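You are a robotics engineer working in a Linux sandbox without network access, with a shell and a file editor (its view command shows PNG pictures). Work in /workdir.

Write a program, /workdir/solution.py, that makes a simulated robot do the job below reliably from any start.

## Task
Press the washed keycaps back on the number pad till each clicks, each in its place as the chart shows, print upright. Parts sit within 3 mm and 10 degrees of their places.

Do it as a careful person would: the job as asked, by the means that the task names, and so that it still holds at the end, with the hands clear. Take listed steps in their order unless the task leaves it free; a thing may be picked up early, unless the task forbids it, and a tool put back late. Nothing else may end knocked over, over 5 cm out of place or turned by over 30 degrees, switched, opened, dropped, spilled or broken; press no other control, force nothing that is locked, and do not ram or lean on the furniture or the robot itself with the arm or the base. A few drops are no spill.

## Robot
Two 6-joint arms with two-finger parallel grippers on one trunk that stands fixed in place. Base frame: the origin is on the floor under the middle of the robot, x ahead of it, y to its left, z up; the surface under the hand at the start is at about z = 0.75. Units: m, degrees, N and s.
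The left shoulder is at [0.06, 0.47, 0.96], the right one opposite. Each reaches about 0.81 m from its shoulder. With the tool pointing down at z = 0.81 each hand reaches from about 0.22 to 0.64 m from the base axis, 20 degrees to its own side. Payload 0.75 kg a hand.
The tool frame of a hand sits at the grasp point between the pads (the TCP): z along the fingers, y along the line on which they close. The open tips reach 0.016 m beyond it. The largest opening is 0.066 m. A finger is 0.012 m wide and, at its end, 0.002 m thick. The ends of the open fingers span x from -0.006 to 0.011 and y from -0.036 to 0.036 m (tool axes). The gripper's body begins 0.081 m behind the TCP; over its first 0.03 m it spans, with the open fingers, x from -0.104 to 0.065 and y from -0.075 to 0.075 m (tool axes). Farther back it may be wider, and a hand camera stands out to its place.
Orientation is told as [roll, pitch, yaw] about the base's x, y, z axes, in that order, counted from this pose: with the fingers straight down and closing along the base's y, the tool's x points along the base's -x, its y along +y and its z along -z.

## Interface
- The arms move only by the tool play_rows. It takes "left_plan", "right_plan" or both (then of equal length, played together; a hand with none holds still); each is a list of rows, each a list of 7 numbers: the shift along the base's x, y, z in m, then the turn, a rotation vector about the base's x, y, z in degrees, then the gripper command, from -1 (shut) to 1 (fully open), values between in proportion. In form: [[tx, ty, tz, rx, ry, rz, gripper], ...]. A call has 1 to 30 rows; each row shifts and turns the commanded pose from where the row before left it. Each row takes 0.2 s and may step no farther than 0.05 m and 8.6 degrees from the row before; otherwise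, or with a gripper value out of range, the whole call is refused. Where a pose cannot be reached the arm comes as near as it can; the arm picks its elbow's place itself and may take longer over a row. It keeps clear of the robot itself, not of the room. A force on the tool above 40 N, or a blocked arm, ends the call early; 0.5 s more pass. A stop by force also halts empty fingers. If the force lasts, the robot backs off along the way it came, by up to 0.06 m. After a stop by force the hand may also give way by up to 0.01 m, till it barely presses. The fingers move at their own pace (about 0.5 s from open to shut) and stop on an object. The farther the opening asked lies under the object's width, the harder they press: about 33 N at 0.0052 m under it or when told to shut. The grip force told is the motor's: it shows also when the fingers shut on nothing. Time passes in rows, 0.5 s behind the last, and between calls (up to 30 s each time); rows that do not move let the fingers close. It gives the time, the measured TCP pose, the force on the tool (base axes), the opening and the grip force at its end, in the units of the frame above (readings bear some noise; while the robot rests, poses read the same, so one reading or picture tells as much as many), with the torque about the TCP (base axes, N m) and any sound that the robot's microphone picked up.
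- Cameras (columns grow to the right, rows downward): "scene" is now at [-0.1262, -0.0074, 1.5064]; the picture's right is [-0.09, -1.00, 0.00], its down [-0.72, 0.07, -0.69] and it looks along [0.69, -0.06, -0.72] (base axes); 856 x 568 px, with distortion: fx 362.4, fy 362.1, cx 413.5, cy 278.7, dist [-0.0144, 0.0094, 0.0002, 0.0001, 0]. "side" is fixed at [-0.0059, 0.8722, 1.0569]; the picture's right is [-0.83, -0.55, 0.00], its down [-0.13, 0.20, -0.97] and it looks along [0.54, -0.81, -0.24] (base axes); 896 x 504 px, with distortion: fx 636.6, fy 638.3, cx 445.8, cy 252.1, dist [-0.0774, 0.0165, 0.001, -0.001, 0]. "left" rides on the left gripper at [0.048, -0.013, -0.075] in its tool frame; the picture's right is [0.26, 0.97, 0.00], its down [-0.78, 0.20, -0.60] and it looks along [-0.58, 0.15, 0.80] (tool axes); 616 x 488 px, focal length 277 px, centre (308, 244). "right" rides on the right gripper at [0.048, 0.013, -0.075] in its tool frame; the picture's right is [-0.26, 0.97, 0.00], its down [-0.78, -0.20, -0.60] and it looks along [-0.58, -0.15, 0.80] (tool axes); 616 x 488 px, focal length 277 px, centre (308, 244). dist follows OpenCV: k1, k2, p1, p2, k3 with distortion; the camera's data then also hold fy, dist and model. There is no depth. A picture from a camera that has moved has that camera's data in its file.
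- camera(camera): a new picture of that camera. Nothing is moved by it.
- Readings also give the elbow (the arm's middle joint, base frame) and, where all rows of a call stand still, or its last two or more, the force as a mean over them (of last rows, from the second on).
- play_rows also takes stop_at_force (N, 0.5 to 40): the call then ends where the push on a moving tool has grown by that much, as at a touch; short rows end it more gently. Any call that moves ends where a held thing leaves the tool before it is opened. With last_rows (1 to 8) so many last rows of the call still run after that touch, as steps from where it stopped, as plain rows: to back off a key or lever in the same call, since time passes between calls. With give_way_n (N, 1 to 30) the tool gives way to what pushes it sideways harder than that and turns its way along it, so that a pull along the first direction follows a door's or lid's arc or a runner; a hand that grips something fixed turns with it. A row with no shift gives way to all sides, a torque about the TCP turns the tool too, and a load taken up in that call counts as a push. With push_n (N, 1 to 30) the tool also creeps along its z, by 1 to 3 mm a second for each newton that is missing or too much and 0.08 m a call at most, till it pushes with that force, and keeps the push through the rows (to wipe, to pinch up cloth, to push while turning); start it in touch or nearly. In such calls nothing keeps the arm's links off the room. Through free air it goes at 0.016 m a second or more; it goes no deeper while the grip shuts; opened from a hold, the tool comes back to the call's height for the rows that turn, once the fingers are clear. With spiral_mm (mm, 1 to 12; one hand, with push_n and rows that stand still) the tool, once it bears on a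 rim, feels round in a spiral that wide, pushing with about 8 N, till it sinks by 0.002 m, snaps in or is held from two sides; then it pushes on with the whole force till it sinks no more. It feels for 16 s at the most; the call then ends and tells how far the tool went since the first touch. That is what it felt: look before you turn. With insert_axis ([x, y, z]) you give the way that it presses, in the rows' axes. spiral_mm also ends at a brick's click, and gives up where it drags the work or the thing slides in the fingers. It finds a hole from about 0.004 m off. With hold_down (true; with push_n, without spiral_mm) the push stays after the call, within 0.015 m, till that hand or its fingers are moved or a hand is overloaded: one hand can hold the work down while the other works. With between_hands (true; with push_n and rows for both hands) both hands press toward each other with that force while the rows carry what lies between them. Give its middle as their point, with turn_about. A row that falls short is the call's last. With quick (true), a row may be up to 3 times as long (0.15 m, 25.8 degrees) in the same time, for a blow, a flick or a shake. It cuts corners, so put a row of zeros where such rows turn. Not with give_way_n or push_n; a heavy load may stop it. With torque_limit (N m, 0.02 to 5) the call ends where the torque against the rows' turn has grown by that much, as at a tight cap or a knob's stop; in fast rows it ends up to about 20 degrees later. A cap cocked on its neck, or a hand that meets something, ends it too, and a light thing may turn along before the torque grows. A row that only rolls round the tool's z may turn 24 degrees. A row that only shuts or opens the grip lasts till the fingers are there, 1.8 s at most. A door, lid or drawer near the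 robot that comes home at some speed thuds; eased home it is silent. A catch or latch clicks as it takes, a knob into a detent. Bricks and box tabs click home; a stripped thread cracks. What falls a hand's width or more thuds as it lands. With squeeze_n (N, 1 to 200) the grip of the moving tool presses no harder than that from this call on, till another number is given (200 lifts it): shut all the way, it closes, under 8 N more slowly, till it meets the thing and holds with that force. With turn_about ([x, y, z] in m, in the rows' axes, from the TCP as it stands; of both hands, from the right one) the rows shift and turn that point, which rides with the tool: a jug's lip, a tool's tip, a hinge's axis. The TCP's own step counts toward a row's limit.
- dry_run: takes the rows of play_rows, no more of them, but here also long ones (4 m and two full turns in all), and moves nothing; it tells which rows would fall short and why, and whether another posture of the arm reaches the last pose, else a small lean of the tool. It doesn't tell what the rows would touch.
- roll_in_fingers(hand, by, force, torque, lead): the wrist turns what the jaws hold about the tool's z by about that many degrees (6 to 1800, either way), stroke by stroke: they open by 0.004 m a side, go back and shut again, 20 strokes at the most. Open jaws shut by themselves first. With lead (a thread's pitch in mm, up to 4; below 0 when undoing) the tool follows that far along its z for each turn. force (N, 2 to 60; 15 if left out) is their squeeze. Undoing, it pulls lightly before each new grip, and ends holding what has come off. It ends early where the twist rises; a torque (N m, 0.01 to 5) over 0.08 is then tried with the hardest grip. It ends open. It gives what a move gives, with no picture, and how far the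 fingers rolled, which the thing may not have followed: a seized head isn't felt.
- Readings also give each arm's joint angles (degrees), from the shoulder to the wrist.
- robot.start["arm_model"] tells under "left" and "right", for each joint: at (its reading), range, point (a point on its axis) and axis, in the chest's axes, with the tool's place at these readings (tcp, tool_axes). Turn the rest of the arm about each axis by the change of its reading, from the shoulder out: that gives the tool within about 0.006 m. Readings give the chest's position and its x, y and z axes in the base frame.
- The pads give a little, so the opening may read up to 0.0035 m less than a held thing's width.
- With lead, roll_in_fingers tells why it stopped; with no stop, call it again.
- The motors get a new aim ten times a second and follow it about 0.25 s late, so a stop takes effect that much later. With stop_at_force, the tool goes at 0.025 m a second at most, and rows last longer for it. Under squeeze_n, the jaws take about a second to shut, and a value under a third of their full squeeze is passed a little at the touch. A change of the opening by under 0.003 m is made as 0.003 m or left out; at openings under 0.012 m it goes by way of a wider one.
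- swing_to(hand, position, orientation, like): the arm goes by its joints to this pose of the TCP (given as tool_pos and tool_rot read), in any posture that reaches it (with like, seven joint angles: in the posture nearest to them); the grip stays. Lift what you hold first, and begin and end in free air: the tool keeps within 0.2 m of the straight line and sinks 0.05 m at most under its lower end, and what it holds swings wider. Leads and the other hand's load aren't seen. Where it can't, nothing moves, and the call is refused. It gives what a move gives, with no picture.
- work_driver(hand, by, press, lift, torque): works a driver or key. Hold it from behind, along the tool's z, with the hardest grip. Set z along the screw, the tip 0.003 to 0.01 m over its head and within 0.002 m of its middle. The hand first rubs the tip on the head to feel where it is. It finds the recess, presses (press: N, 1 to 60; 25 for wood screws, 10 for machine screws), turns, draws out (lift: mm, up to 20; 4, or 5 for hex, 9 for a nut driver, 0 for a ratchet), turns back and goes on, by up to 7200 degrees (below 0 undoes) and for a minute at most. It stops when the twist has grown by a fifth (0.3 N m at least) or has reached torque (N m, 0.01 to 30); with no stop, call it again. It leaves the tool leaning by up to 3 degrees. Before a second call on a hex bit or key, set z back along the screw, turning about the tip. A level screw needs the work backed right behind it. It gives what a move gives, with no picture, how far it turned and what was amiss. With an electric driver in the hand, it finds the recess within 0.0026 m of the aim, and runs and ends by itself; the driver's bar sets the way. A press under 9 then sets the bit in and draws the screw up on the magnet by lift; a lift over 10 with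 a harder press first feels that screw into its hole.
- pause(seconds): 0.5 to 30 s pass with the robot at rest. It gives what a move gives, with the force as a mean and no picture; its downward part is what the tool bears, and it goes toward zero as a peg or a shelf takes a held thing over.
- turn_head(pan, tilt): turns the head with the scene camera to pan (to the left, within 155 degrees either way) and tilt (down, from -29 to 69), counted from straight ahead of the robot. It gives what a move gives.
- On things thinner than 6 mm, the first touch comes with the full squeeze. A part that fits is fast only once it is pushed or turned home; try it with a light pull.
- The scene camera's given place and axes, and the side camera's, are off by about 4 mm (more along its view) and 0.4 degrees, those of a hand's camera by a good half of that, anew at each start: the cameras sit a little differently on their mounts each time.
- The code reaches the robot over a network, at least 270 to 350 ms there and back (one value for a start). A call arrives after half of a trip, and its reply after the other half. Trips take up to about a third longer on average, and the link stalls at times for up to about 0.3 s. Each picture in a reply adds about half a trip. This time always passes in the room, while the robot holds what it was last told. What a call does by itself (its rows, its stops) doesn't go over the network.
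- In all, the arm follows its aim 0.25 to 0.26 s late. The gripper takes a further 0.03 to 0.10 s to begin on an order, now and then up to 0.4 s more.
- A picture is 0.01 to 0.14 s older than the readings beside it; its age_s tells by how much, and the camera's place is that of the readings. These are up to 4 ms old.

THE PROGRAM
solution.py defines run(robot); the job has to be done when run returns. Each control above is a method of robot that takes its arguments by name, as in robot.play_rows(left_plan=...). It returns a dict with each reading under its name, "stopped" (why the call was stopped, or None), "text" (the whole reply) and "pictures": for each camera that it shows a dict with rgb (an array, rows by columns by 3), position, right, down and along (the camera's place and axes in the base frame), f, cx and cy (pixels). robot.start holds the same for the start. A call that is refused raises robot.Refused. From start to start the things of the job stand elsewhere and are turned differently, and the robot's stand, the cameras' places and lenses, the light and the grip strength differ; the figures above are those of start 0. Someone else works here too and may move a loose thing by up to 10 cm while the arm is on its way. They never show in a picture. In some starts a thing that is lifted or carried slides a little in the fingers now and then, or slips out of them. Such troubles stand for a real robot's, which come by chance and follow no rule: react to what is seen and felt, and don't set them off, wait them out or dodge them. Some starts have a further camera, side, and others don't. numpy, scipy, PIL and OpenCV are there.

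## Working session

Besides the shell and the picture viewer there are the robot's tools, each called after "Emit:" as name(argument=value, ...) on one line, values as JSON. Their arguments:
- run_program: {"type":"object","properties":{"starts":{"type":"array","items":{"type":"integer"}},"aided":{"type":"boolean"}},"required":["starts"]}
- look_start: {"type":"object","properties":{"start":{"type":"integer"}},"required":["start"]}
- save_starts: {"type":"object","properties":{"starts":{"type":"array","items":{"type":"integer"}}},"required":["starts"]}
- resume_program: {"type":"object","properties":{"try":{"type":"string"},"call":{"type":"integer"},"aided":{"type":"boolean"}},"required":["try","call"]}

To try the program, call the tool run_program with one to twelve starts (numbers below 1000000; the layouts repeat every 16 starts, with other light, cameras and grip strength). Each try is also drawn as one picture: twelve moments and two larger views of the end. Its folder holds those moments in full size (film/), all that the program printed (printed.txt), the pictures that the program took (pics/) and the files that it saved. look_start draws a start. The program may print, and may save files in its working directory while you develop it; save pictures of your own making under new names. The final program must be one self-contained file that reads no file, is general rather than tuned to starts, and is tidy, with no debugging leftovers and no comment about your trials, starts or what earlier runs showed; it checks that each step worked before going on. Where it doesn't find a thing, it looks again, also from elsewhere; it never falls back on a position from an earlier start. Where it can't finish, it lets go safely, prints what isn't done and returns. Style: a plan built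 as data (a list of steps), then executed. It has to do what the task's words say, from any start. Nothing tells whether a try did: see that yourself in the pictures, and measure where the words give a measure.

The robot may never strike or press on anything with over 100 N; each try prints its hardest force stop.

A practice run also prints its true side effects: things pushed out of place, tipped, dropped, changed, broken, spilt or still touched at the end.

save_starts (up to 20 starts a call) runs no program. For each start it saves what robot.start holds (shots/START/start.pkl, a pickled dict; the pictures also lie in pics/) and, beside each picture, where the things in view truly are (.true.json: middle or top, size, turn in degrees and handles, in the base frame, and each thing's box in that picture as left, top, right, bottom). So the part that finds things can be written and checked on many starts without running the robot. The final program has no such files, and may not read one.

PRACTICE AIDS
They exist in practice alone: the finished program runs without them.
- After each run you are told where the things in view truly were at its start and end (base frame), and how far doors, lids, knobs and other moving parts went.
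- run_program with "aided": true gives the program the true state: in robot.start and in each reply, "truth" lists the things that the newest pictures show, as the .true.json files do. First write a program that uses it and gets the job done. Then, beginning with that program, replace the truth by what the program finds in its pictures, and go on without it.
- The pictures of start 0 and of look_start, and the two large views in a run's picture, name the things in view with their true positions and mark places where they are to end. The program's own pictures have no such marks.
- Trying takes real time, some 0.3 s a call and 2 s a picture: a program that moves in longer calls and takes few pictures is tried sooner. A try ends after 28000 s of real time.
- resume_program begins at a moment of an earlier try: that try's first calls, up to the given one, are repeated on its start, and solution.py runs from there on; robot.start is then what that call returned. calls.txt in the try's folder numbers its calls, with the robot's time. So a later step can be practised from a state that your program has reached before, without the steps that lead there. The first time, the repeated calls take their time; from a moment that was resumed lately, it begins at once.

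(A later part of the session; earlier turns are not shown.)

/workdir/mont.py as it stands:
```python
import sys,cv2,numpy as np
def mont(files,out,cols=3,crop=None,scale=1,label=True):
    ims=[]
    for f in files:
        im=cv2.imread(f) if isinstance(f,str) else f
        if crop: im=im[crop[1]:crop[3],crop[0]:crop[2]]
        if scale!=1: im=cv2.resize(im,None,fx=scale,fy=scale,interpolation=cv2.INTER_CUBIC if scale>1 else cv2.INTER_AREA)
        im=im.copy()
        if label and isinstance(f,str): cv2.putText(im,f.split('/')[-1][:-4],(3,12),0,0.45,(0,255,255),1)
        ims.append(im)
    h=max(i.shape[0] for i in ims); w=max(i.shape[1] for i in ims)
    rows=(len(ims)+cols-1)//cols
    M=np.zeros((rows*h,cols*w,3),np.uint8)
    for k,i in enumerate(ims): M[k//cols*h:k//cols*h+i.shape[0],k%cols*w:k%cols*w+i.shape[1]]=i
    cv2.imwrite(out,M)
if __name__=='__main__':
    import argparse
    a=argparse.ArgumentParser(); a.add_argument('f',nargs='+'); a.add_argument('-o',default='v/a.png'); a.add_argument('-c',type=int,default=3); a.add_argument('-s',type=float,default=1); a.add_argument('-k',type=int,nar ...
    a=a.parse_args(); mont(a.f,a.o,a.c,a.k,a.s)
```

```bash
cd /workdir && cat s/see.py s/scene.py; cut -c1-150 s/legends.py | head -8; tail -5 s/legends.py | cut -c1-200; cat lib.py
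```

```text
# ---------------------------------------------------------------- measuring in pictures

FOCAL, CENTRE = 277.3, np.array([307.5, 243.5])
SCALE = 4  # pixels per mm of patterns


class View:
    """A picture of a hand camera, its pose, and the pixels that nothing hides."""

    def __init__(self, rgb, pose):
        self.rgb = rgb.astype(np.float32)
        self.grey = self.rgb @ np.float32([0.5, 0.3, 0.2])
        self.red = self.rgb[..., 0] - self.rgb[..., 1:].mean(2)
        self.pose, self.to_camera = pose, inv(pose)
        self.free = np.pad(np.ones(np.subtract(self.grey.shape, 6), np.float32), 3)

    def project(self, pose, points):
        seen = carry(self.to_camera @ pose, points)
        return seen[..., :2] / np.maximum(seen[..., 2:], 5) * FOCAL + CENTRE

    def on_plane(self, pixels, z):
        rays = np.concatenate([(pixels - CENTRE) / FOCAL, np.ones_like(pixels[..., :1])], -1) @ self.pose[:3, :3].T
        return self.pose[:3, 3] + rays * (z - self.pose[2, 3]) / np.minimum(rays[..., 2:], -0.05)

    def sharpness(self, pose):
        """Pixels per mm at a pose."""
        return FOCAL / max((self.to_camera @ pose)[2, 3], 5)

    def without(self, solids, margin=2):
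        """The same view with the outlines of convex solids (pose, points) hidden."""
        view = copy.copy(self)
        view.free = self.free.copy()
        for pose, points in solids:
            hull = cv2.convexHull(np.round(self.project(pose, points)).astype(np.int32))
            cv2.fillConvexPoly(view.free, hull, 0)
            cv2.polylines(view.free, [hull], True, 0, 2 * margin)
        return view

    def shows(self, pixels):
        return sample(self.free, pixels, cv2.INTER_LINEAR) > 0.99


def sample(image, pixels, how=cv2.INTER_CUBIC):
    pixels = pixels.astype(np.float32)
    if pixels.ndim == 2:
        return sample(image, pixels[None], how)[0]
    return cv2.remap(image, pixels, None, how, borderMode=cv2.BORDER_REPLICATE)


def grid(half_x, half_y, scale=SCALE):
    """Points of a level patch, in the order of a picture's pixels."""
    nx, ny = round(half_x * scale), round(half_y * scale)
    x, y = np.meshgrid(np.arange(-nx, nx + 1) / scale, np.arange(ny, -ny - 1, -1) / scale)
    return np.stack([x, y, 0 * x], -1)


def blur(image, sigma):
    return cv2.GaussianBlur(image, (0, 0), sigma) if sigma > 0.2 else image


def correlate(image, pattern, mask, grain=2.0):
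    """Normalised correlation of a masked pattern with every part of an image."""
    mask = mask.astype(np.float32)
    count = mask.sum()
    pattern = ((pattern - (pattern * mask).sum() / count) * mask).astype(np.float32)
    image = image - image.mean()
    match, total, squares = (cv2.matchTemplate(a, b, cv2.TM_CCORR)
                             for a, b in [(image, pattern), (image, mask), (image * image, mask)])
    spread = np.maximum(squares - total ** 2 / count, 0) + grain ** 2 * count
    return match / np.sqrt(spread * (np.sum(pattern ** 2) + 1e-6))


def peak(scores, scale):
    """The best score and its offset from the middle, in mm."""
    i, j = np.unravel_index(scores[1:-1, 1:-1].argmax(), np.subtract(scores.shape, 2))
    p = scores[i:i + 3, j:j + 3]
    mixed = (p[2, 2] + p[0, 0] - p[0, 2] - p[2, 0]) / 4
    bend = np.array([[p[1, 0] - 2 * p[1, 1] + p[1, 2], mixed], [mixed, p[0, 1] - 2 * p[1, 1] + p[2, 1]]])
    slope = np.array([p[1, 2] - p[1, 0], p[2, 1] - p[0, 1]]) / 2
    dx, dy = np.clip(-np.linalg.lstsq(bend, slope, rcond=None)[0], -1, 1)
    return p[1, 1], np.array([j + 1 + dx - (scores.shape[1] - 1) / 2, (scores.shape[0] - 1) / 2 - i - 1 - dy, 0]) / scale


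def outline(view, pose, shape, spacing=2.5):
    """Points along the visible outline of a convex shape, with their pixels and outward normals."""
    corners = view.project(pose, shape)
    first = cv2.convexHull(corners.astype(np.float32), returnPoints=False).ravel()
    second = np.roll(first, -1)
    along = corners[second] - corners[first]
    lengths = np.minimum(norm(along, axis=1), 2000) + 1e-9
    ends = np.cumsum(lengths)
    marks = np.arange(0, ends[-1], spacing)
    side = np.searchsorted(ends, marks)
    share = ((ends[side] - marks) / lengths[side])[:, None]
    points = shape[first[side]] * share + shape[second[side]] * (1 - share)
    pixels = view.project(pose, points)
    normals = along[side, ::-1] * [1, -1] / lengths[side, None]
    normals *= np.sign(np.sum((pixels - corners.mean(0)) * normals, 1))[:, None]
    seen = view.shows(pixels)
    return points[seen], pixels[seen], normals[seen]


def find_edges(image, pixels, normals, reach, sign=0):
    """The clearest edge within reach along each normal (sign 1: brighter outside) and its strength."""
    steps = np.arange(-reach - 1.5, reach + 1.6, 0.25)
    across = pixels[:, None] + steps[:, None] * normals[:, None]
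    profiles = sum(sample(image, across + k * normals[:, None, ::-1] * [1, -1]) for k in (-1, 0, 1)) / 3
    slopes = 4 * gaussian_filter(profiles.reshape(len(pixels), len(steps), -1), (0, 2, 0), (0, 1, 0), mode='nearest')
    strength = sign * slopes.mean(2) if sign else norm(slopes, axis=2)
    rows = np.arange(len(pixels))
    best = (strength * np.exp(-0.5 * (steps / (1.5 * reach)) ** 2))[:, 5:-5].argmax(1) + 5
    for _ in range(3):
        before, here, after = (strength[rows, best + k] for k in (-1, 0, 1))
        best = np.clip(best + (after > here) - (before > here), 4, len(steps) - 5)
    before, here, after = (strength[rows, best + k] for k in (-1, 0, 1))
    offsets = steps[best] + 0.25 * np.clip((before - after) / (2 * (before - 2 * here + after) - 1e-9), -1, 1)
    return offsets, here


def adjust(view, pose, clues, prior, spread):
    """The pose that best meets the clues and the prior. A clue (points, directions, pixels) says that
    the points show at the pixels as far as the directions go; these are scaled by 1 / error."""
    points, directions, pixels = (np.concatenate(part) for part in zip(*clues))
    weight = np.diag(1 / np.square(spread, dtype=float))
    for _ in range(4):
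        relative = view.to_camera @ pose
        seen = carry(relative, points)
        depth = np.maximum(seen[:, 2:], 5)
        misses = np.sum((seen[:, :2] / depth * FOCAL + CENTRE - pixels) * directions, 1)
        pull = np.c_[directions, -np.sum(directions * seen[:, :2] / depth, 1)] * FOCAL / depth @ relative[:3, :3]
        slopes = np.c_[np.radians(np.cross(points, pull)), pull]
        trusted = slopes.T / (1 + (misses / 1.5) ** 2)
        step = np.linalg.solve(trusted @ slopes + weight, trusted @ misses + weight @ to_vector(inv(prior) @ pose))
        pose = pose @ from_vector(-step)
    return pose


def outline_clue(view, pose, shape, reach):
    """The edges found along a shape's outline, and the share of the outline that lies on one."""
    points, pixels, normals = outline(view, pose, shape)
    if len(points) < 8:
        return (points, normals, pixels), 0.0
    offsets, strength = find_edges(view.rgb, pixels, normals, reach)
    trust = np.clip(strength / 15, 0, 1) / max(0.3, reach / 6)
    clue = points, normals * trust[:, None], pixels + (offsets - 0.12)[:, None] * normals
    return clue, np.mean((abs(offsets) < 0.8) & (strength > 3))


# ---------------------------------------------------------------- finding caps

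PRINT_HALF = 6.25
SHADE = 1.2 * SCALE  # shadows change more slowly than over this many pixels
LIGHT_INK = ('lock', 'slash', 'star', 'minus', 'plus')
INK = np.frombuffer(zlib.decompress(base64.b85decode(''.join(PACKED_LEGENDS.split()))), np.uint8)
LEGENDS = {key: ink.astype(np.float32) * (0.25 if key in LIGHT_INK else -0.16)
           for key, ink in zip(CHART, INK.reshape(-1, 51, 51))}


def print_middle(key):
    """The middle of the square that holds the print, which on long caps is at the left or top end."""
    return shift(*stretch(key) * [-1, 1], 0)


def legend(key, sharpness, scale=SCALE):
    """A cap's print as it looks in a picture with that many pixels per mm."""
    softer = 0.55 * np.sqrt(max(min(sharpness, scale) ** -2 - 3.0 ** -2, 0))
    return sample(blur(LEGENDS[key], softer * SCALE), 25 + grid(PRINT_HALF, PRINT_HALF, scale)[..., :2] * [SCALE, -SCALE])


def evened(patch, seen):
    """The seen pixels of a patch, with the shadows taken out."""
    weights = seen.astype(np.float32)
    return (patch * blur(weights, SHADE) / (blur(patch * weights, SHADE) + 1e-6) - 1)[seen]


def legend_clue(view, key, pose):
    """What the print says about a cap's pose, and how well it matches there."""
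    points = carry(print_middle(key), grid(PRINT_HALF, PRINT_HALF))
    pixels = view.project(pose, points)
    seen = view.shows(pixels)
    pattern = legend(key, view.sharpness(pose))
    if abs(pattern[seen]).sum() < 0.4 * abs(pattern).sum():
        return (np.zeros((0, 3)), np.zeros((0, 2)), np.zeros((0, 2))), 0.0
    image, ink = evened(sample(view.grey, pixels), seen), evened(1 + pattern, seen)
    match = image @ ink / np.sqrt((image @ image + 1e-4 * len(image)) * (ink @ ink))
    contrast = abs(pattern).max()
    misses = (image / max(image @ ink / (ink @ ink), 0.2) - ink) / contrast
    steps = np.array([pixels[26, 25] - pixels[25, 25], pixels[25, 26] - pixels[25, 25]])
    slopes = np.stack(np.gradient(pattern / contrast / blur(1 + pattern, SHADE)), -1)[seen]
    steep = norm(slopes, axis=1) > 0.05
    slopes = slopes[steep] @ np.linalg.pinv(steps).T
    targets = pixels[seen][steep] - slopes * (misses[steep] / (np.sum(slopes ** 2, 1) + 1e-9))[:, None]
    return (points[seen][steep], slopes / 0.25, targets), match


def fit_cap(view, key, pose, prior, spread):
    """Refine a cap's pose. Gives the pose, the match of the print and that of the outline."""
    for reach in (4, 4, 3, 2, 1.5, 1.5):
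        ink, match = legend_clue(view, key, pose)
        edges, share = outline_clue(view, pose, SHAPES[key], reach)
        pose = adjust(view, pose, [ink, edges], prior, spread)
    return pose, match, share


def scan(view, image, patterns, near, radius, scale, angles):
    """Search an image for square patterns, in the plane of a pose and within a radius of it.
    Gives for each pattern its distinct likely poses, the best first."""
    size = len(patterns[0])
    points = grid(radius + size / scale / 2, radius + size / scale / 2, scale)
    inner = np.s_[size // 2:-(size // 2), size // 2:-(size // 2)]
    within = norm(points[inner], axis=2) <= radius
    image = blur(image, 0.4 * view.sharpness(near) / scale)
    hints = [[] for _ in patterns]
    for angle in angles:
        frame = near @ yaw(angle)
        pixels = view.project(frame, points)
        patch = sample(image, pixels, cv2.INTER_LINEAR)
        mean, squares, seen = (cv2.blur(a, (size, size))[inner]
                               for a in (patch, patch * patch, view.shows(pixels).astype(np.float32)))
        weight = within * (seen > 0.55) / np.sqrt(np.maximum(squares - mean ** 2, 0) + 16)
        for pattern, found in zip(patterns, hints):
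            pattern = ((pattern - pattern.mean()) / (pattern.std() * pattern.size)).astype(np.float32)
            _, score, _, (j, i) = cv2.minMaxLoc(cv2.matchTemplate(patch, pattern, cv2.TM_CCORR) * weight)
            found.append((score, frame @ shift(*points[inner][i, j])))
    result = []
    for found in hints:
        result.append([])
        for score, pose in sorted(found, key=lambda hint: -hint[0])[:20]:
            if score > 0.35 and all(norm(to_vector(inv(other) @ pose) / [25, 25, 25, 6, 6, 6]) > 1 for _, other in result[-1]):
                result[-1].append((score, pose))
    return result


def legend_hints(view, keys, near, radius, swing=180):
    """Likely keys and their poses by the print alone, the best first."""
    patterns = [legend(key, view.sharpness(near), 2) for key in keys]
    found = scan(view, view.grey, patterns, near, radius + 10, 2, np.arange(-swing, swing + 1, 10)[:36])
    hints = [(score, key, pose @ inv(print_middle(key)))
             for key, poses in zip(keys, found) for score, pose in poses[:6 if key in LIGHT_INK else 2]]
    return [(key, pose) for _, key, pose in sorted(hints, key=lambda hint: -hint[0])]


def find_caps(view, keys, near, radius, swing=180, spread=(3, 3, 30, 30, 30, 10)):
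    """Poses of the face-up caps within a radius of a pose and turned from it by swing degrees at most."""
    fits = []
    for key, hint in legend_hints(view, keys, near, radius, swing):
        if any(quality > 1.2 and (key == other or norm((pose - hint)[:2, 3]) < 15) for quality, other, pose, _, _ in fits):
            continue
        pose, match, share = fit_cap(view, key, hint, hint, spread)
        if match > 0.72 and share > 0.5 and angle_between(pose[:3, 2], near[:3, 2]) < 4 * spread[0]:
            fits.append((match + 0.3 * share, key, pose, match, share))
    found = {}
    for _, key, pose, match, share in sorted(fits, key=lambda fit: -fit[0]):
        if key not in found and all(norm((other - pose)[:2, 3]) > 15 for other in found.values()):
            found[key] = pose
            dbg('      found', key, 'match %.2f share %.2f sharp %.1f' % (match, share, view.sharpness(pose)), to_vector(pose))  #dbg
    return found


def fit_print(view, key, pose, spread):
    """Refine a cap's pose by its print alone. Gives the pose and the match."""
    prior = pose
    for _ in range(5):
        ink, match = legend_clue(view, key, pose)
        pose = adjust(view, pose, [ink], prior, spread)
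    return pose, match


# ---------------------------------------------------------------- finding the pad

STEM_HALF = 5.5


def stem(eye):
    """How red a bare switch looks from a point, in the plane of the foot of its cross."""
    x, y, _ = np.moveaxis(grid(STEM_HALF, STEM_HALF, 2 * SCALE), -1, 0)

    def cross(height):
        a, b = abs(x + height * eye[0] / eye[2]), abs(y + height * eye[1] / eye[2])
        return (np.maximum(a, b) < 2.05) & (np.minimum(a, b) < 0.6)

    look = np.clip((3.6 - abs(x)) * 8 + 0.5, 0, 1) * np.clip((2.8 - abs(y)) * 8 + 0.5, 0, 1)
    look[np.any([cross(height) for height in np.linspace(0, STEM_TOP - STEM_FOOT, 10)], 0)] = 0.35
    look[cross(STEM_TOP - STEM_FOOT)] = 1
    return blur(look, 2.5)[::2, ::2]


def seated_solids(pad, seated):
    return [(pad @ place(key), SHAPES[key]) for key in seated]


def key_marks(view, pad, seated, reach):
    """For each key in sight: how well its print or its stem matches, a point of it and its pixel."""
    between = view.without(seated_solids(pad, seated), 1)
    marks = {}
    for key in CHART:
        if key in seated:
            frame, half, source, image = place(key) @ print_middle(key), PRINT_HALF, view, view.grey
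        else:
            frame, half, source, image = place(key, STEM_FOOT), STEM_HALF, between, view.red
        pose = pad @ frame
        seen = source.shows(view.project(pose, grid(half, half)))
        if seen.mean() < 0.5:
            continue
        pattern = legend(key, view.sharpness(pose)) if key in seated else stem((inv(pose) @ view.pose)[:3, 3])
        if abs(pattern[seen]).sum() > 0.85 * abs(pattern).sum():
            patch = sample(image, view.project(pose, grid(half + reach, half + reach)))
            score, offset = peak(correlate(patch, pattern, seen), SCALE)
            marks[key] = score, frame[:3, 3], view.project(pose, offset)
    return marks


def fit_pad(view, pad, seated, spread=(2, 2, 4, 6, 6, 6), reach=6):
    """Refine the pad's pose. Gives the pose and how many keys bear it out, or 0 if the pad is not there."""
    prior = pad
    for reach, error in ((reach, 1.5), (2, 0.4), (1, 0.15)):
        marks = key_marks(view, pad, seated, reach)
        good = [mark for mark in marks.values() if mark[0] > 0.7]
        if not good:
            return pad, 0
        clues = [(np.array([point, point]), np.eye(2) / error, np.array([pixel, pixel])) for _, point, pixel in good]
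        pad = adjust(view, pad, clues, prior, spread)
    misses = np.array([norm(view.project(pad, point) - pixel) for _, point, pixel in good])
    agreed = np.sum(misses < 1)
    _, pixels, normals = outline(view.without(seated_solids(pad, seated)), pad, CASE, 6)
    on_edge = find_edges(view.rgb, pixels, normals, 2 * view.sharpness(pad))[1] > 8 if len(pixels) > 20 else [True]
    dbg('      pad', agreed, 'of', len(marks), 'score %.2f miss %.2f edge %.2f/%d' % (np.median([m[0] for m in good]), np.median(misses), np.mean(on_edge), len(pixels)), to_vector(inv(prior) @ pad))  #dbg
    return pad, agreed * (agreed >= 0.7 * len(marks) and np.mean(on_edge) > 0.6)


def find_pad(view, near, radius, seated):
    """The pad's pose, searched for within a radius of a pose, or None."""
    hints = []
    bare = [key for key in CHART if key not in seated]
    if len(bare) > 5:
        points = grid(50, 50, 0.6)
        spots = sum(np.exp(-np.sum((points - place(key, 0)[:3, 3]) ** 2, -1) / 25) for key in bare)
        crimson = np.maximum(view.red - abs(view.rgb[..., 1] - view.rgb[..., 2]), 0)
        hints += [pose for _, pose in scan(view, crimson, [spots], near, radius, 0.6, range(0, 360, 4))[0][:4]]
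    if seated:
        boldest = sorted(seated, key=lambda key: (key in LIGHT_INK, -abs(LEGENDS[key]).sum()))[:6]
        for key, pose in legend_hints(view, boldest, near @ shift(0, 0, SEATED_TOP), radius + 45)[:6]:
            hints.append(fit_print(view, key, pose, (1, 1, 20, 20, 20, 5))[0] @ inv(place(key)))
    fits = [fit_pad(view, hint, seated, (3, 3, 10, 20, 20, 10)) for hint in hints]
    pad, count = max(fits, key=lambda fit: fit[1], default=(None, 0))
    return pad if count >= 7 else None


# ---------------------------------------------------------------- the table from the head camera

TABLE = 750
MAP_SCALE = 0.5
MAP = grid(350, 800, MAP_SCALE) + [550, 0, TABLE]


def top_view(picture):
    """The head camera's picture laid out on the table, and where it has any."""
    axes = np.array([picture['right'], picture['down'], picture['along']])
    seen = (MAP - 1000 * np.array(picture['position'])) @ axes.T
    flat = seen[..., :2] / np.maximum(seen[..., 2:], 1)
    x, y = np.moveaxis(flat, -1, 0)
    k1, k2, p1, p2, k3 = picture.get('dist', np.zeros(5))
    r2 = x * x + y * y
    flat = flat * (1 + r2 * (k1 + r2 * (k2 + r2 * k3)))[..., None]
    flat += np.stack([2 * p1 * x * y + p2 * (r2 + 2 * x * x), 2 * p2 * x * y + p1 * (r2 + 2 * y * y)], -1)
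    pixels = flat * [picture['f'], picture.get('fy', picture['f'])] + [picture['cx'], picture['cy']]
    inside = (r2 < 4) & np.all((pixels >= 0) & (pixels < picture['rgb'].shape[1::-1]), -1)
    return sample(picture['rgb'].astype(np.float32), pixels, cv2.INTER_LINEAR), inside


def patches(mask):
    """The table points of each connected patch of a mask, the largest first."""
    count, labels = cv2.connectedComponents(mask.astype(np.uint8))
    return sorted((MAP[labels == label, :2].astype(np.float32) for label in range(1, count)), key=len, reverse=True)


def overview(picture):
    """The corners of each tray, the middle of the pad if its red stems show, and for each point of
    the map how far the bare table reaches around it."""
    top, inside = top_view(picture)
    grey = top.mean(2)
    white = np.median(top[inside & (grey > np.percentile(grey[inside], 70))], 0)
    red, green, blue = np.moveaxis(blur(top / white, 1), -1, 0)
    total = red + green + blue + 0.1
    bluish = inside & ((blue - red) / total > 0.1) & (total < 1.8)
    bluish = cv2.morphologyEx(bluish.astype(np.uint8), cv2.MORPH_OPEN, np.ones((5, 5)))
    trays = [cv2.boxPoints(cv2.minAreaRect(patch)) for patch in patches(bluish)[:2]
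             if len(patch) > 15000 * MAP_SCALE ** 2]
    crimson = inside & ((red - green - abs(green - blue)) / total > 0.04) & (total < 1.2)
    stems = patches(cv2.morphologyEx(crimson.astype(np.uint8), cv2.MORPH_CLOSE, np.ones((11, 11))))
    pad = stems[0].mean(0) if stems and len(stems[0]) > 1200 * MAP_SCALE ** 2 else None
    room = cv2.distanceTransform((inside & (total > 1.8)).astype(np.uint8), cv2.DIST_L2, 5) / MAP_SCALE
    return trays, pad, room

# The print of each cap, in the chart's order: 51 x 51 pixels of ink, 0 to 5, packed.
PACKED_LEGENDS = '''
c-rk<iI(H24z(8l|1UqI1%%@mDgDwjRb$RfbyDSPcDQI`+kR7m@d<JWBtq0rOgRiO+oQO14uZThOE#2;FljalLDVeeA2@!3endj(5F(On1Oi7nk3Rvme
~zDoQgS@rY=sdB%HJ&)D<17T3ckH?KbolhV+B7T$DelUxwMZ`Ud0mtvSn%69PMOJYl|6#+OIc#s+CXQ(joS4(06&kM#WkS>66}pRsuw?@z!6d#kay@t6
ncydmm{ddBH-9SYhXawMP_Ue+GTO_873&MO%!tgss^2RQryerPO7Y*YwfhAC7^ee?J~OUd~c*@?Vj6)hM)PqvNJ!N3kxWU}%%X#twkZ7m&#SKE}d;!|h
2=`X#$Va*qI_^DkDLgsvzN!mAa(uSR2snO@Q-=lBRZ*Fyzpr&!9dMd_L^lU|pt@l=2aqOXy%(AZ+#7mL&Gbrb=iZv?dYVtp+C6c91TzJ^m<Hg%zCuV`B
kPSvMVOGrsZK~NU#w-9m&42Z7rvGeAFDMWTQDHzHA7vHe;<$VL+b^1QIDNuU9ult+q9!%P_vQ+y%dh|K#N8RW``L*|C?ba^`YILRMYTF--k=+`yj}E}`
`9KsT*4tM9^g;a6c{ocmZMA;vbm)00Mc4m9C2~VWGd)3;9S)4K4D{>YjUpXgD11*XY4bKIT|r=6Q50gE&Dj6msDOWnw^su*=ErnjU6Izy9t914GU^Als
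w_UqUQ^_Ko?42N1$-+?GgqALK@jGck-Ad;+jO=}Axer;l%C#US!x7rN&CMb-8P5ajgrN;8C^4yoh<bz8OV*&6;KX~rEtz7ll6t?s#*54?Ikzc+LR34CY
{ATONjhQfepdB=4Vx4H1RQN(97+(W2C$c_3`)w_nE+cYZE0$LZW)wkLHfmuo>AZQTRth^_R-JVk|GQ%-;2_dzrBuI6oN|U^eja=Th7!PHf8aDQOaBhbs
gyCo&s{iB)@;^51U|R
'''
import pickle,sys,glob,json,os,time
for f in os.environ.get('PARTS','head legends geo parts see scene arm').split(): exec(compile(open(f's/{f}.py').read(),f's/{f}.py','exec'))
np.set_printoptions(suppress=True,linewidth=200,precision=2)
from mont import mont
def camT(p):
    R=np.array([p['right'],p['down'],p['along']]).T
    u,s,v=np.linalg.svd(R); T=np.eye(4); T[:3,:3]=u@v; T[:3,3]=np.array(p['position'])*1000; return T
VERB=True
def dbg(*a):
    if VERB: print(*a)
cv2.setNumThreads(1)
def logs(run):
    L=[]
    with open(f'runs/{run}/log.pkl','rb') as f:
        while 1:
            try: L.append(pickle.load(f))
            except EOFError: break
    looks=[e for e in L if e['kind']=='look']; files=sorted([f for f in glob.glob(f'runs/{run}/pics/*.png') if 'left' in f or 'right' in f],key=lambda f:int(os.path.basename(f).split('_')[0])); files=[f for f in files if not os.path.basename(f).startswith('000')]
    for e,f in zip(looks,files[-len(looks):] if len(files)>=len(looks) else files): e['file']=f
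    return L
def view_of(e):
    rgb=cv2.imread(e['file'])[...,::-1]; assert int(rgb.sum())==e['sum']
    return View(rgb,e['pose']@e['mount']).without([(e['pose'],f) for f in fingers(FINGER,e['opening'])],3)
def mkarm(h):
    class R: start=pickle.load(open('shots/0/start.pkl','rb'))
    return Arm(R,h)
```

Emit:
run_program(starts=[0,1,2])

```text
start 0: the program ran to its end; ended at 485 s after 229 calls; force stops 0; side effects: none; picture: runs/021_start0/film.png
truly, at the start (base frame, m): number pad middle [0.454, 0.139, 0.758], turned -14.0 degrees; lock keycap middle [0.465, 0.353, 0.76], turned -102.0 degrees; slash keycap middle [0.386, -0.116, 0.76], turned -88.0 degrees; star keycap middle [0.523, 0.482, 0.76], turned -101.0 degrees; minus keycap middle [0.445, -0.112, 0.76], turned -17.0 degrees; seven keycap middle [0.386, -0.179, 0.76], turned -97.0 degrees; eight keycap middle [0.506, -0.235, 0.76], turned -77.0 degrees; nine keycap middle [0.404, 0.414, 0.76], turned 168.0 degrees; plus keycap middle [0.522, 0.411, 0.76], turned -104.0 degrees; four keycap middle [0.443, -0.175, 0.76], turned -86.0 degrees; five keycap middle [0.468, 0.484, 0.76], turned -96.0 degrees; six keycap middle [0.448, -0.238, 0.76], turned 4.0 degrees; one keycap middle [0.5, -0.172, 0.76], turned -65.0 degrees; two keycap middle [0.408, 0.481, 0.76], turned -68.0 degrees; three keycap middle [0.467, 0.417, 0.76], turned -177.0 degrees; enter keycap middle [0.523, 0.351, 0.76], turned -75.0 degrees
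truly, at the end (base frame, m): number pad middle [0.454, 0.139, 0.758], turned -14.0 degrees; lock keycap middle [0.465, 0.353, 0.76], turned -102.0 degrees; slash keycap middle [0.386, -0.116, 0.76], turned -88.0 degrees; star keycap middle [0.523, 0.482, 0.76], turned -101.0 degrees; minus keycap middle [0.445, -0.112, 0.76], turned -17.0 degrees; seven keycap middle [0.386, -0.179, 0.76], turned -97.0 degrees; eight keycap middle [0.449, 0.156, 0.778], turned -13.0 degrees; nine keycap middle [0.404, 0.414, 0.76], turned 168.0 degrees; plus keycap middle [0.522, 0.411, 0.76], turned -104.0 degrees; four keycap middle [0.286, 0.01, 0.756], turned 1.0 degrees; five keycap middle [0.444, 0.138, 0.778], turned -14.0 degrees; six keycap middle [0.463, 0.133, 0.778], turned -14.0 degrees; one keycap middle [0.347, 0.01, 0.756], turned -28.0 degrees; two keycap middle [0.44, 0.119, 0.778], turned -14.0 degrees; three keycap middle [0.467, 0.417, 0.76], turned -177.0 degrees; enter keycap middle [0.523, 0.351, 0.76], turned -75.0 degrees
trouble: the four cap is not where it was
trouble: the four cap is not where it was
trouble: the four cap is not where it was
trouble: the left arm was stopped: stopped in row 1 (left hand): the held thing left the tool; the commanded pose is now the measured one

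start 1: the program crashed; ended at 167 s after 76 calls; force stops 0; side effects: pad two is still touched; pad five is still touched; picture: runs/021_start1/film.png
truly, at the start (base frame, m): number pad middle [0.455, -0.009, 0.758], turned -21.0 degrees; lock keycap middle [0.456, 0.274, 0.76], turned -100.0 degrees; slash keycap middle [0.412, -0.233, 0.76], turned -100.0 degrees; star keycap middle [0.509, 0.404, 0.76], turned -99.0 degrees; minus keycap middle [0.47, -0.242, 0.76], turned -29.0 degrees; seven keycap middle [0.399, -0.294, 0.76], turned -109.0 degrees; eight keycap middle [0.504, -0.375, 0.76], turned -89.0 degrees; nine keycap middle [0.392, 0.333, 0.76], turned 170.0 degrees; plus keycap middle [0.51, 0.333, 0.76], turned -102.0 degrees; four keycap middle [0.455, -0.303, 0.76], turned -99.0 degrees; five keycap middle [0.453, 0.405, 0.76], turned -94.0 degrees; six keycap middle [0.447, -0.365, 0.76], turned -8.0 degrees; one keycap middle [0.511, -0.312, 0.76], turned -77.0 degrees; two keycap middle [0.394, 0.4, 0.76], turned -66.0 degrees; three keycap middle [0.455, 0.338, 0.76], turned -175.0 degrees; enter keycap middle [0.513, 0.274, 0.76], turned -73.0 degrees
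truly, at the end (base frame, m): number pad middle [0.455, -0.009, 0.758], turned -21.0 degrees; lock keycap middle [0.456, 0.274, 0.76], turned -100.0 degrees; slash keycap middle [0.412, -0.233, 0.76], turned -100.0 degrees; star keycap middle [0.509, 0.404, 0.76], turned -99.0 degrees; minus keycap middle [0.47, -0.242, 0.76], turned -29.0 degrees; seven keycap middle [0.399, -0.294, 0.76], turned -109.0 degrees; eight keycap middle [0.504, -0.375, 0.76], turned -89.0 degrees; nine keycap middle [0.392, 0.333, 0.76], turned 170.0 degrees; plus keycap middle [0.51, 0.333, 0.76], turned -102.0 degrees; four keycap middle [0.455, -0.303, 0.76], turned -99.0 degrees; five keycap middle [0.444, -0.009, 0.778], turned -21.0 degrees; six keycap middle [0.447, -0.365, 0.76], turned -8.0 degrees; one keycap middle [0.511, -0.312, 0.76], turned -77.0 degrees; two keycap middle [0.437, -0.026, 0.779], turned -19.0 degrees; three keycap middle [0.455, 0.338, 0.76], turned -175.0 degrees; enter keycap middle [0.513, 0.274, 0.76], turned -73.0 degrees
Traceback (most recent call last):
  File "solution.py", line 1143, in run
    getattr(job, name)(*arguments)
    ~~~~~~~~~~~~~~~~~~^^^^^^^^^^^^
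  File "solution.py", line 1106, in mount
    self.seat(arm, key)
    ~~~~~~~~~^^^^^^^^^^
  File "solution.py", line 1085, in seat
    if self.line_up(arm, key) and self.press_home(arm, key):
                                  ~~~~~~~~~~~~~~~^^^^^^^^^^
  File "solution.py", line 1080, in press_home
    arm.relax()
    ~~~~~~~~~^^
  File "solution.py", line 739, in relax
    self.move(self.joints)
    ~~~~~~~~~^^^^^^^^^^^^^
  File "solution.py", line 701, in move
    self.play([*aims, aims[-1], aims[-1], self.forward(goal + middle)])
    ~~~~~~~~~^^^^^^^^^^^^^^^^^^^^^^^^^^^^^^^^^^^^^^^^^^^^^^^^^^^^^^^^^^
  File "solution.py", line 665, in play
    self.play_rows(rows, **options)
    ~~~~~~~~~~~~~~^^^^^^^^^^^^^^^^^
  File "solution.py", line 671, in play_rows
    reply = self.robot.play_rows(**{self.hand + '_plan': rows[first:first + 30]}, **options)
Refused: row 1 steps farther than a row can; nothing moved

start 2: the program ran to its end; ended at 1233 s after 651 calls; force stops 0; side effects: none; picture: runs/021_start2/film.png
truly, at the start (base frame, m): number pad middle [0.444, 0.182, 0.758], turned -161.0 degrees; lock keycap middle [0.465, 0.353, 0.76], turned -102.0 degrees; slash keycap middle [0.414, -0.122, 0.76], turned -90.0 degrees; star keycap middle [0.523, 0.482, 0.76], turned -101.0 degrees; minus keycap middle [0.473, -0.119, 0.76], turned -18.0 degrees; seven keycap middle [0.413, -0.185, 0.76], turned -98.0 degrees; eight keycap middle [0.531, -0.244, 0.76], turned -78.0 degrees; nine keycap middle [0.404, 0.414, 0.76], turned 168.0 degrees; plus keycap middle [0.522, 0.411, 0.76], turned -104.0 degrees; four keycap middle [0.47, -0.182, 0.76], turned -88.0 degrees; five keycap middle [0.468, 0.484, 0.76], turned -96.0 degrees;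 six keycap middle [0.473, -0.245, 0.76], turned 3.0 degrees; one keycap middle [0.527, -0.181, 0.76], turned -66.0 degrees; two keycap middle [0.408, 0.481, 0.76], turned -68.0 degrees; three keycap middle [0.467, 0.417, 0.76], turned -177.0 degrees; enter keycap middle [0.523, 0.351, 0.76], turned -75.0 degrees
truly, at the end (base frame, m): number pad middle [0.441, 0.183, 0.758], turned -163.0 degrees; lock keycap middle [0.478, 0.159, 0.778], turned -163.0 degrees; slash keycap middle [0.46, 0.154, 0.778], turned -162.0 degrees; star keycap middle [0.442, 0.148, 0.778], turned -162.0 degrees; minus keycap middle [0.424, 0.142, 0.778], turned -163.0 degrees; seven keycap middle [0.473, 0.178, 0.778], turned -162.0 degrees; eight keycap middle [0.454, 0.172, 0.778], turned -163.0 degrees; nine keycap middle [0.436, 0.166, 0.778], turned -163.0 degrees; plus keycap middle [0.415, 0.17, 0.778], turned -162.0 degrees; four keycap middle [0.467, 0.196, 0.778], turned -163.0 degrees; five keycap middle [0.449, 0.19, 0.778], turned -163.0 degrees; six keycap middle [0.43, 0.184, 0.778], turned -161.0 degrees; one keycap middle [0.461, 0.214, 0.778], turned -162.0 degrees; two keycap middle [0.443, 0.208, 0.778], turned -162.0 degrees; three keycap middle [0.425, 0.203, 0.778], turned -163.0 degrees; enter keycap middle [0.404, 0.206, 0.778], turned -164.0 degrees
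trouble: the left arm was stopped: stopped in row 3 (left hand): the held thing left the tool; the commanded pose is now the measured one
trouble: the slash cap is not where it was
done 17
```

```bash
cd /workdir; tail -60 runs/021_start0/dbg.txt | cut -c1-220; echo; tail -30 runs/021_start1/dbg.txt | cut -c1-220
```

```text
      found six match 0.93 share 0.94 sharp 2.6 [  0.51   0.56 -29.07 288.41  57.81 761.39]
      grasp error [ 1.39 -1.84  2.02] [-2.09 -0.92 -2.05]
      grasp error [ 0.53 -0.82  0.86] [-0.85 -0.46 -0.87]
    look 51 left t=540
      held six match 0.91 share 1.00 [-0.33 -0.21  0.08  0.56 -0.21  0.92] opening 15.299999999999999 tip [-0.17  0.01 -3.83]
    look 52 left t=548
      track 0.92 [0.11 0.01 0.01]
      pad 15 of 15 score 0.98 miss 0.11 edge 1.00/95 [-0.35 -0.34 -0.1  -0.37  0.32  0.93]
    look 53 left t=553
      track 0.92 [0.1  0.01 0.01]
      pad 12 of 12 score 0.97 miss 0.13 edge 1.00/108 [0.15 0.15 0.03 0.21 1.1  0.04]
    over [-0.29  1.21  6.94] [-0.16  0.15  0.09]
      steer [ 0.12  1.38 -0.99]
      steer [ 0.85  0.18 -0.49]
      steer [ 0.06  1.04 -0.67]
    look 54 left t=562
      track 0.92 [ 0.11 -0.    0.01]
      pad 12 of 12 score 0.97 miss 0.15 edge 1.00/110 [-0.22 -0.32  0.04  0.98 -1.12 -0.3 ]
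    over [-1.14  2.12  1.58] [-0.81  1.01 -0.19]
      steer [0.26 1.03 0.37]
      steer [-0.17  0.83  0.59]
      steer [0.95 0.51 0.15]
    look 55 left t=571
      track 0.92 [ 0.06 -0.    0.  ]
      pad 12 of 12 score 0.97 miss 0.13 edge 1.00/109 [ 0.09  0.06 -0.11 -0.14  0.72  0.42]
    over [0.92 0.04 1.76] [-2.22  0.94  0.01]
      steer [ 0.28  0.4  -0.26]
    look 56 left t=575
      track 0.92 [ 0.07 -0.    0.  ]
      pad 12 of 12 score 0.97 miss 0.14 edge 0.99/109 [-0.07  0.    0.07  0.18 -0.27 -0.17]
    over [-0.01  0.71  1.91] [-2.15  1.16 -0.09]
    contact [ 0.66 -0.08  1.9 ] [-3.0, 2.1, -0.6] 15.299999999999999
      NOTE ['heard: snap']
      press 22 [-1.1, -2.8, 16.7] opening 15.299999999999999 click
      at [ 0.64  0.41 -0.75]
    look 57 left t=592
      pad 16 of 16 score 0.97 miss 0.10 edge 1.00/101 [-0.07  0.02 -0.05 -0.81 -0.72  0.23]
ROUTE one cost 8.5 right 180 5 [  0.     0.   -30.   350.     0.   762.36] t=592
    look 58 right t=601
      found one match 0.96 share 0.94 sharp 1.8 [  -0.88    1.06  -66.34  498.22 -177.68  767.06]
    look 59 right t=605
      found one match 0.97 share 1.00 sharp 2.5 [  -0.56    1.03  -66.71  500.21 -178.28  767.93]
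      grasp error [1.12 1.71 1.6 ] [-1.   -1.67 -1.71]
      grasp error [-0.24  0.15  0.03] [-0.23  0.17 -0.04]
    look 60 right t=616
      held one match 0.96 share 1.00 [-0.47  0.26 -0.12  0.06  0.2   1.06] opening 15.299999999999999 tip [ 0.93  0.13 -4.13]
    look 61 right t=620
      track 0.94 [-0.09  0.   -0.01]
      down 3 [1.64 2.58 4.06] [-1.5, -1.8, 1.6]
ROUTE one cost 0.9 left 270 0 None t=632
    look 62 left t=643
      found one match 0.94 share 0.67 sharp 1.9 [  1.31   0.47 -29.57 346.3   15.29 761.91]
    look 63 left t=647
      found one match 0.94 share 0.85 sharp 2.6 [  1.17   1.36 -29.13 347.7   15.22 762.73]
      grasp error [0.47 1.24 1.85] [ 1.33 -0.24 -1.83]
      grasp error [0.12 1.88 1.27] [ 1.72 -0.84 -1.22]
      grasp error [-0.71  0.94 -0.79] [ 0.46 -1.06  0.83]
      grasp error [ 0.56  0.89 -0.03] [1.05 0.06 0.04]
      NOTE ['stopped in row 1 (left hand): the held thing left the tool; the commanded pose is now the measured one']
TROUBLE the left arm was stopped: stopped in row 1 (left hand): the held thing left the tool; the commanded pose is now the measured one

      at [-0.73 -0.09 -1.01]
    look 17 left t=148
      pad 14 of 14 score 0.97 miss 0.08 edge 1.00/106 [ 0.3  -0.25  0.19  0.06  2.71 -1.71]
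ROUTE two cost 5.3 left 180 15 None t=148
    look 18 left t=161
      found two match 0.96 share 0.98 sharp 1.8 [  2.14   2.08 -68.93 390.1  399.92 764.22]
    look 19 left t=167
      found two match 0.94 share 0.96 sharp 2.6 [  1.71   1.88 -69.48 391.1  396.11 765.2 ]
      grasp error [-0.95  0.49 -1.09] [-1.01  0.72  0.88]
      grasp error [0.78 0.14 0.19] [ 0.18 -0.78 -0.15]
    look 20 left t=178
      held two match 0.93 share 1.00 [1.69 0.57 0.41 1.21 0.64 1.23] opening 15.299999999999999 tip [ 2.78  0.08 -4.09]
    look 21 left t=196
      track 0.93 [-0.05 -0.03 -0.01]
      pad 11 of 11 score 0.98 miss 0.05 edge 1.00/105 [-0.29  0.11 -0.01  0.29 -0.52  2.07]
    look 22 left t=201
      track 0.93 [-0.06 -0.03  0.  ]
      pad 11 of 11 score 0.98 miss 0.08 edge 0.96/114 [ 0.01  0.05 -0.28 -0.33 -1.78  0.05]
    over [0.63 3.31 8.52] [-0.    0.21  0.29]
      steer [-0.26 -0.92  1.69]
      steer [ 0.1  -0.68  1.12]
    look 23 left t=208
      track 0.93 [-0.01 -0.03 -0.  ]
      pad 11 of 11 score 0.98 miss 0.07 edge 0.94/114 [-0.01  0.01 -0.    0.04 -0.52 -0.04]
    over [ 0.31 -0.02  3.18] [-0.45  0.82 -0.04]
    contact [ 0.12 -0.74  2.34] [0.7, -2.0, -0.1] 15.299999999999999
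      press 22 [8.8, -9.0, 18.6] opening 15.299999999999999 
      at [-0.97 -0.04  0.38]
      press 29 [9.3, -7.2, 25.8] opening 15.299999999999999 
      at [-1.37  0.08  0.4 ]
```

View /workdir/runs/021_start2/film.png

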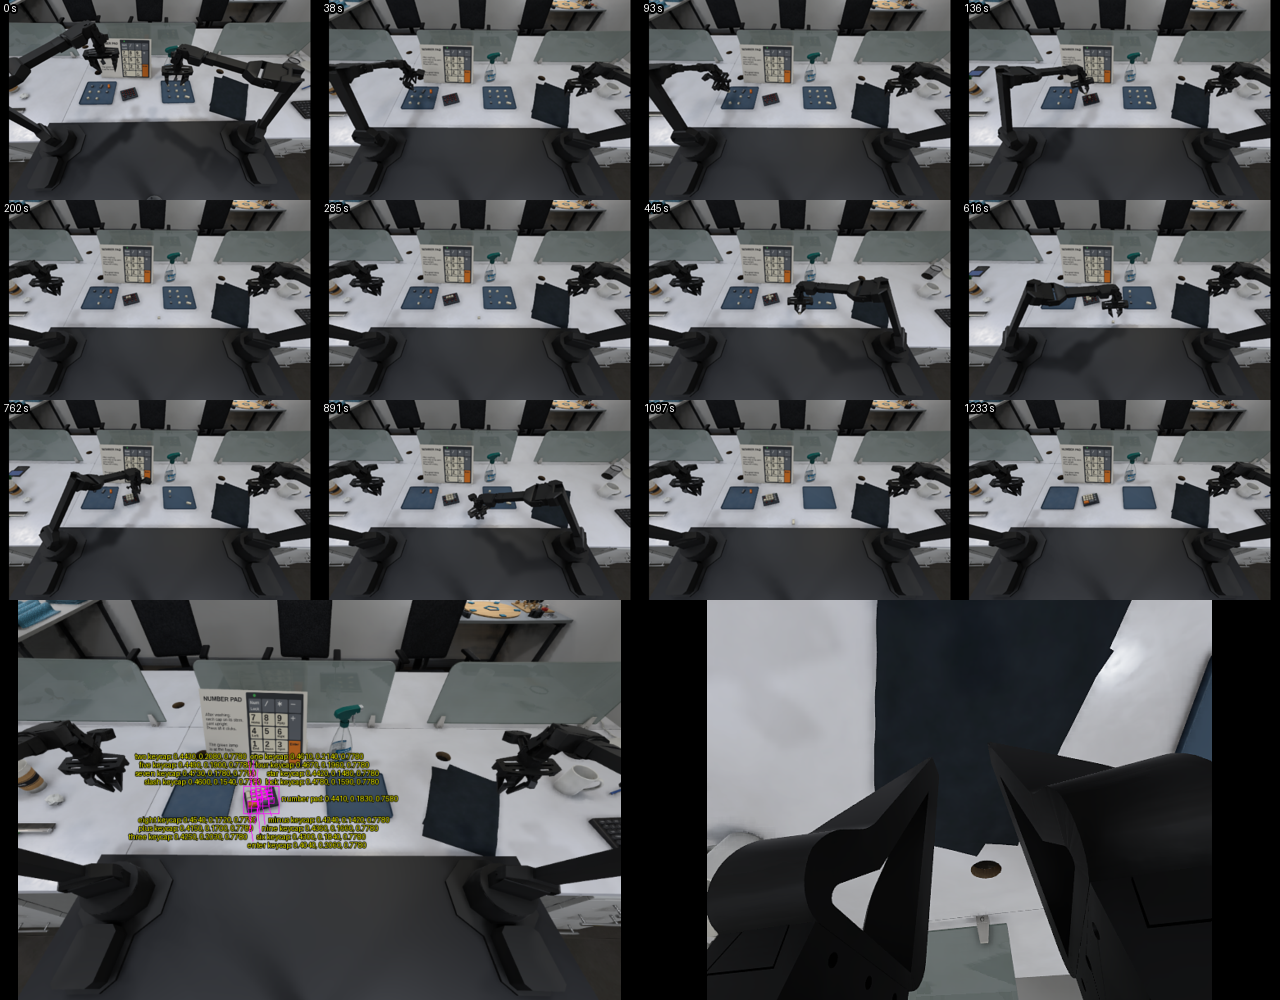

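```bash
cd /workdir && grep -n -B12 -A6 TROUBLE runs/021_start0/dbg.txt | head -90 | cut -c1-200
```

```text
144-    look 37 right t=358
145-      found four match 0.97 share 0.99 sharp 2.5 [  -1.39    1.09  -87.28  442.87 -179.57  768.23]
146-      grasp error [-1.82 -0.7  -1.27] [ 1.82 -0.61  1.32]
147-      grasp error [-0.39 -0.38 -0.93] [ 0.38 -0.36  0.94]
148-      grasp error [-0.07 -0.07 -0.32] [ 0.06 -0.07  0.32]
149-    look 38 right t=373
150-      held four match 0.96 share 0.98 [-0.11 -0.08 -0.03  0.03  0.3   0.32] opening 15.299999999999999 tip [-0.03 -0.31 -4.32]
151-    look 39 right t=381
152-      track 0.94 [-0.   -0.01 -0.02]
153-      down 3 [0.5  1.54 4.59] [-2.4, -5.9, 0.8]
154-ROUTE four cost 1.1 left 270 0 None t=393
155-    look 40 left t=405
156:TROUBLE the four cap is not where it was
157-    look 41 left t=412
158-      found four match 0.95 share 0.55 sharp 1.9 [  1.88   1.78   0.39 286.66  16.14 761.3 ]
159-ROUTE four cost 1.1 left 270 0 None t=414
160-    look 42 left t=422
161:TROUBLE the four cap is not where it was
162-    look 43 left t=429
163-      found four match 0.96 share 0.77 sharp 1.8 [  2.01   1.57   0.48 285.95  15.83 761.71]
164-ROUTE four cost 1.1 left 270 0 None t=432
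165-    look 44 left t=438
166:TROUBLE the four cap is not where it was
167-ROUTE six cost 7.1 right 90 0 [  0.     0.   -30.   290.    40.   762.36] t=442
168-    look 45 right t=454
169-      found six match 0.96 share 0.98 sharp 1.9 [   0.11    1.7     3.35  445.95 -242.    766.46]
170-    look 46 right t=459
171-      found six match 0.96 share 1.00 sharp 2.5 [   0.16    1.39    2.92  448.34 -242.3   768.09]
172-      grasp error [-0.61 -0.21 -0.68] [0.18 0.6  0.69]
--
230-      track 0.94 [-0.09  0.   -0.01]
231-      down 3 [1.64 2.58 4.06] [-1.5, -1.8, 1.6]
232-ROUTE one cost 0.9 left 270 0 None t=632
233-    look 62 left t=643
234-      found one match 0.94 share 0.67 sharp 1.9 [  1.31   0.47 -29.57 346.3   15.29 761.91]
235-    look 63 left t=647
236-      found one match 0.94 share 0.85 sharp 2.6 [  1.17   1.36 -29.13 347.7   15.22 762.73]
237-      grasp error [0.47 1.24 1.85] [ 1.33 -0.24 -1.83]
238-      grasp error [0.12 1.88 1.27] [ 1.72 -0.84 -1.22]
239-      grasp error [-0.71  0.94 -0.79] [ 0.46 -1.06  0.83]
240-      grasp error [ 0.56  0.89 -0.03] [1.05 0.06 0.04]
241-      NOTE ['stopped in row 1 (left hand): the held thing left the tool; the commanded pose is now the measured one']
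242:TROUBLE the left arm was stopped: stopped in row 1 (left hand): the held thing left the tool; the commanded pose is now the measured one
```

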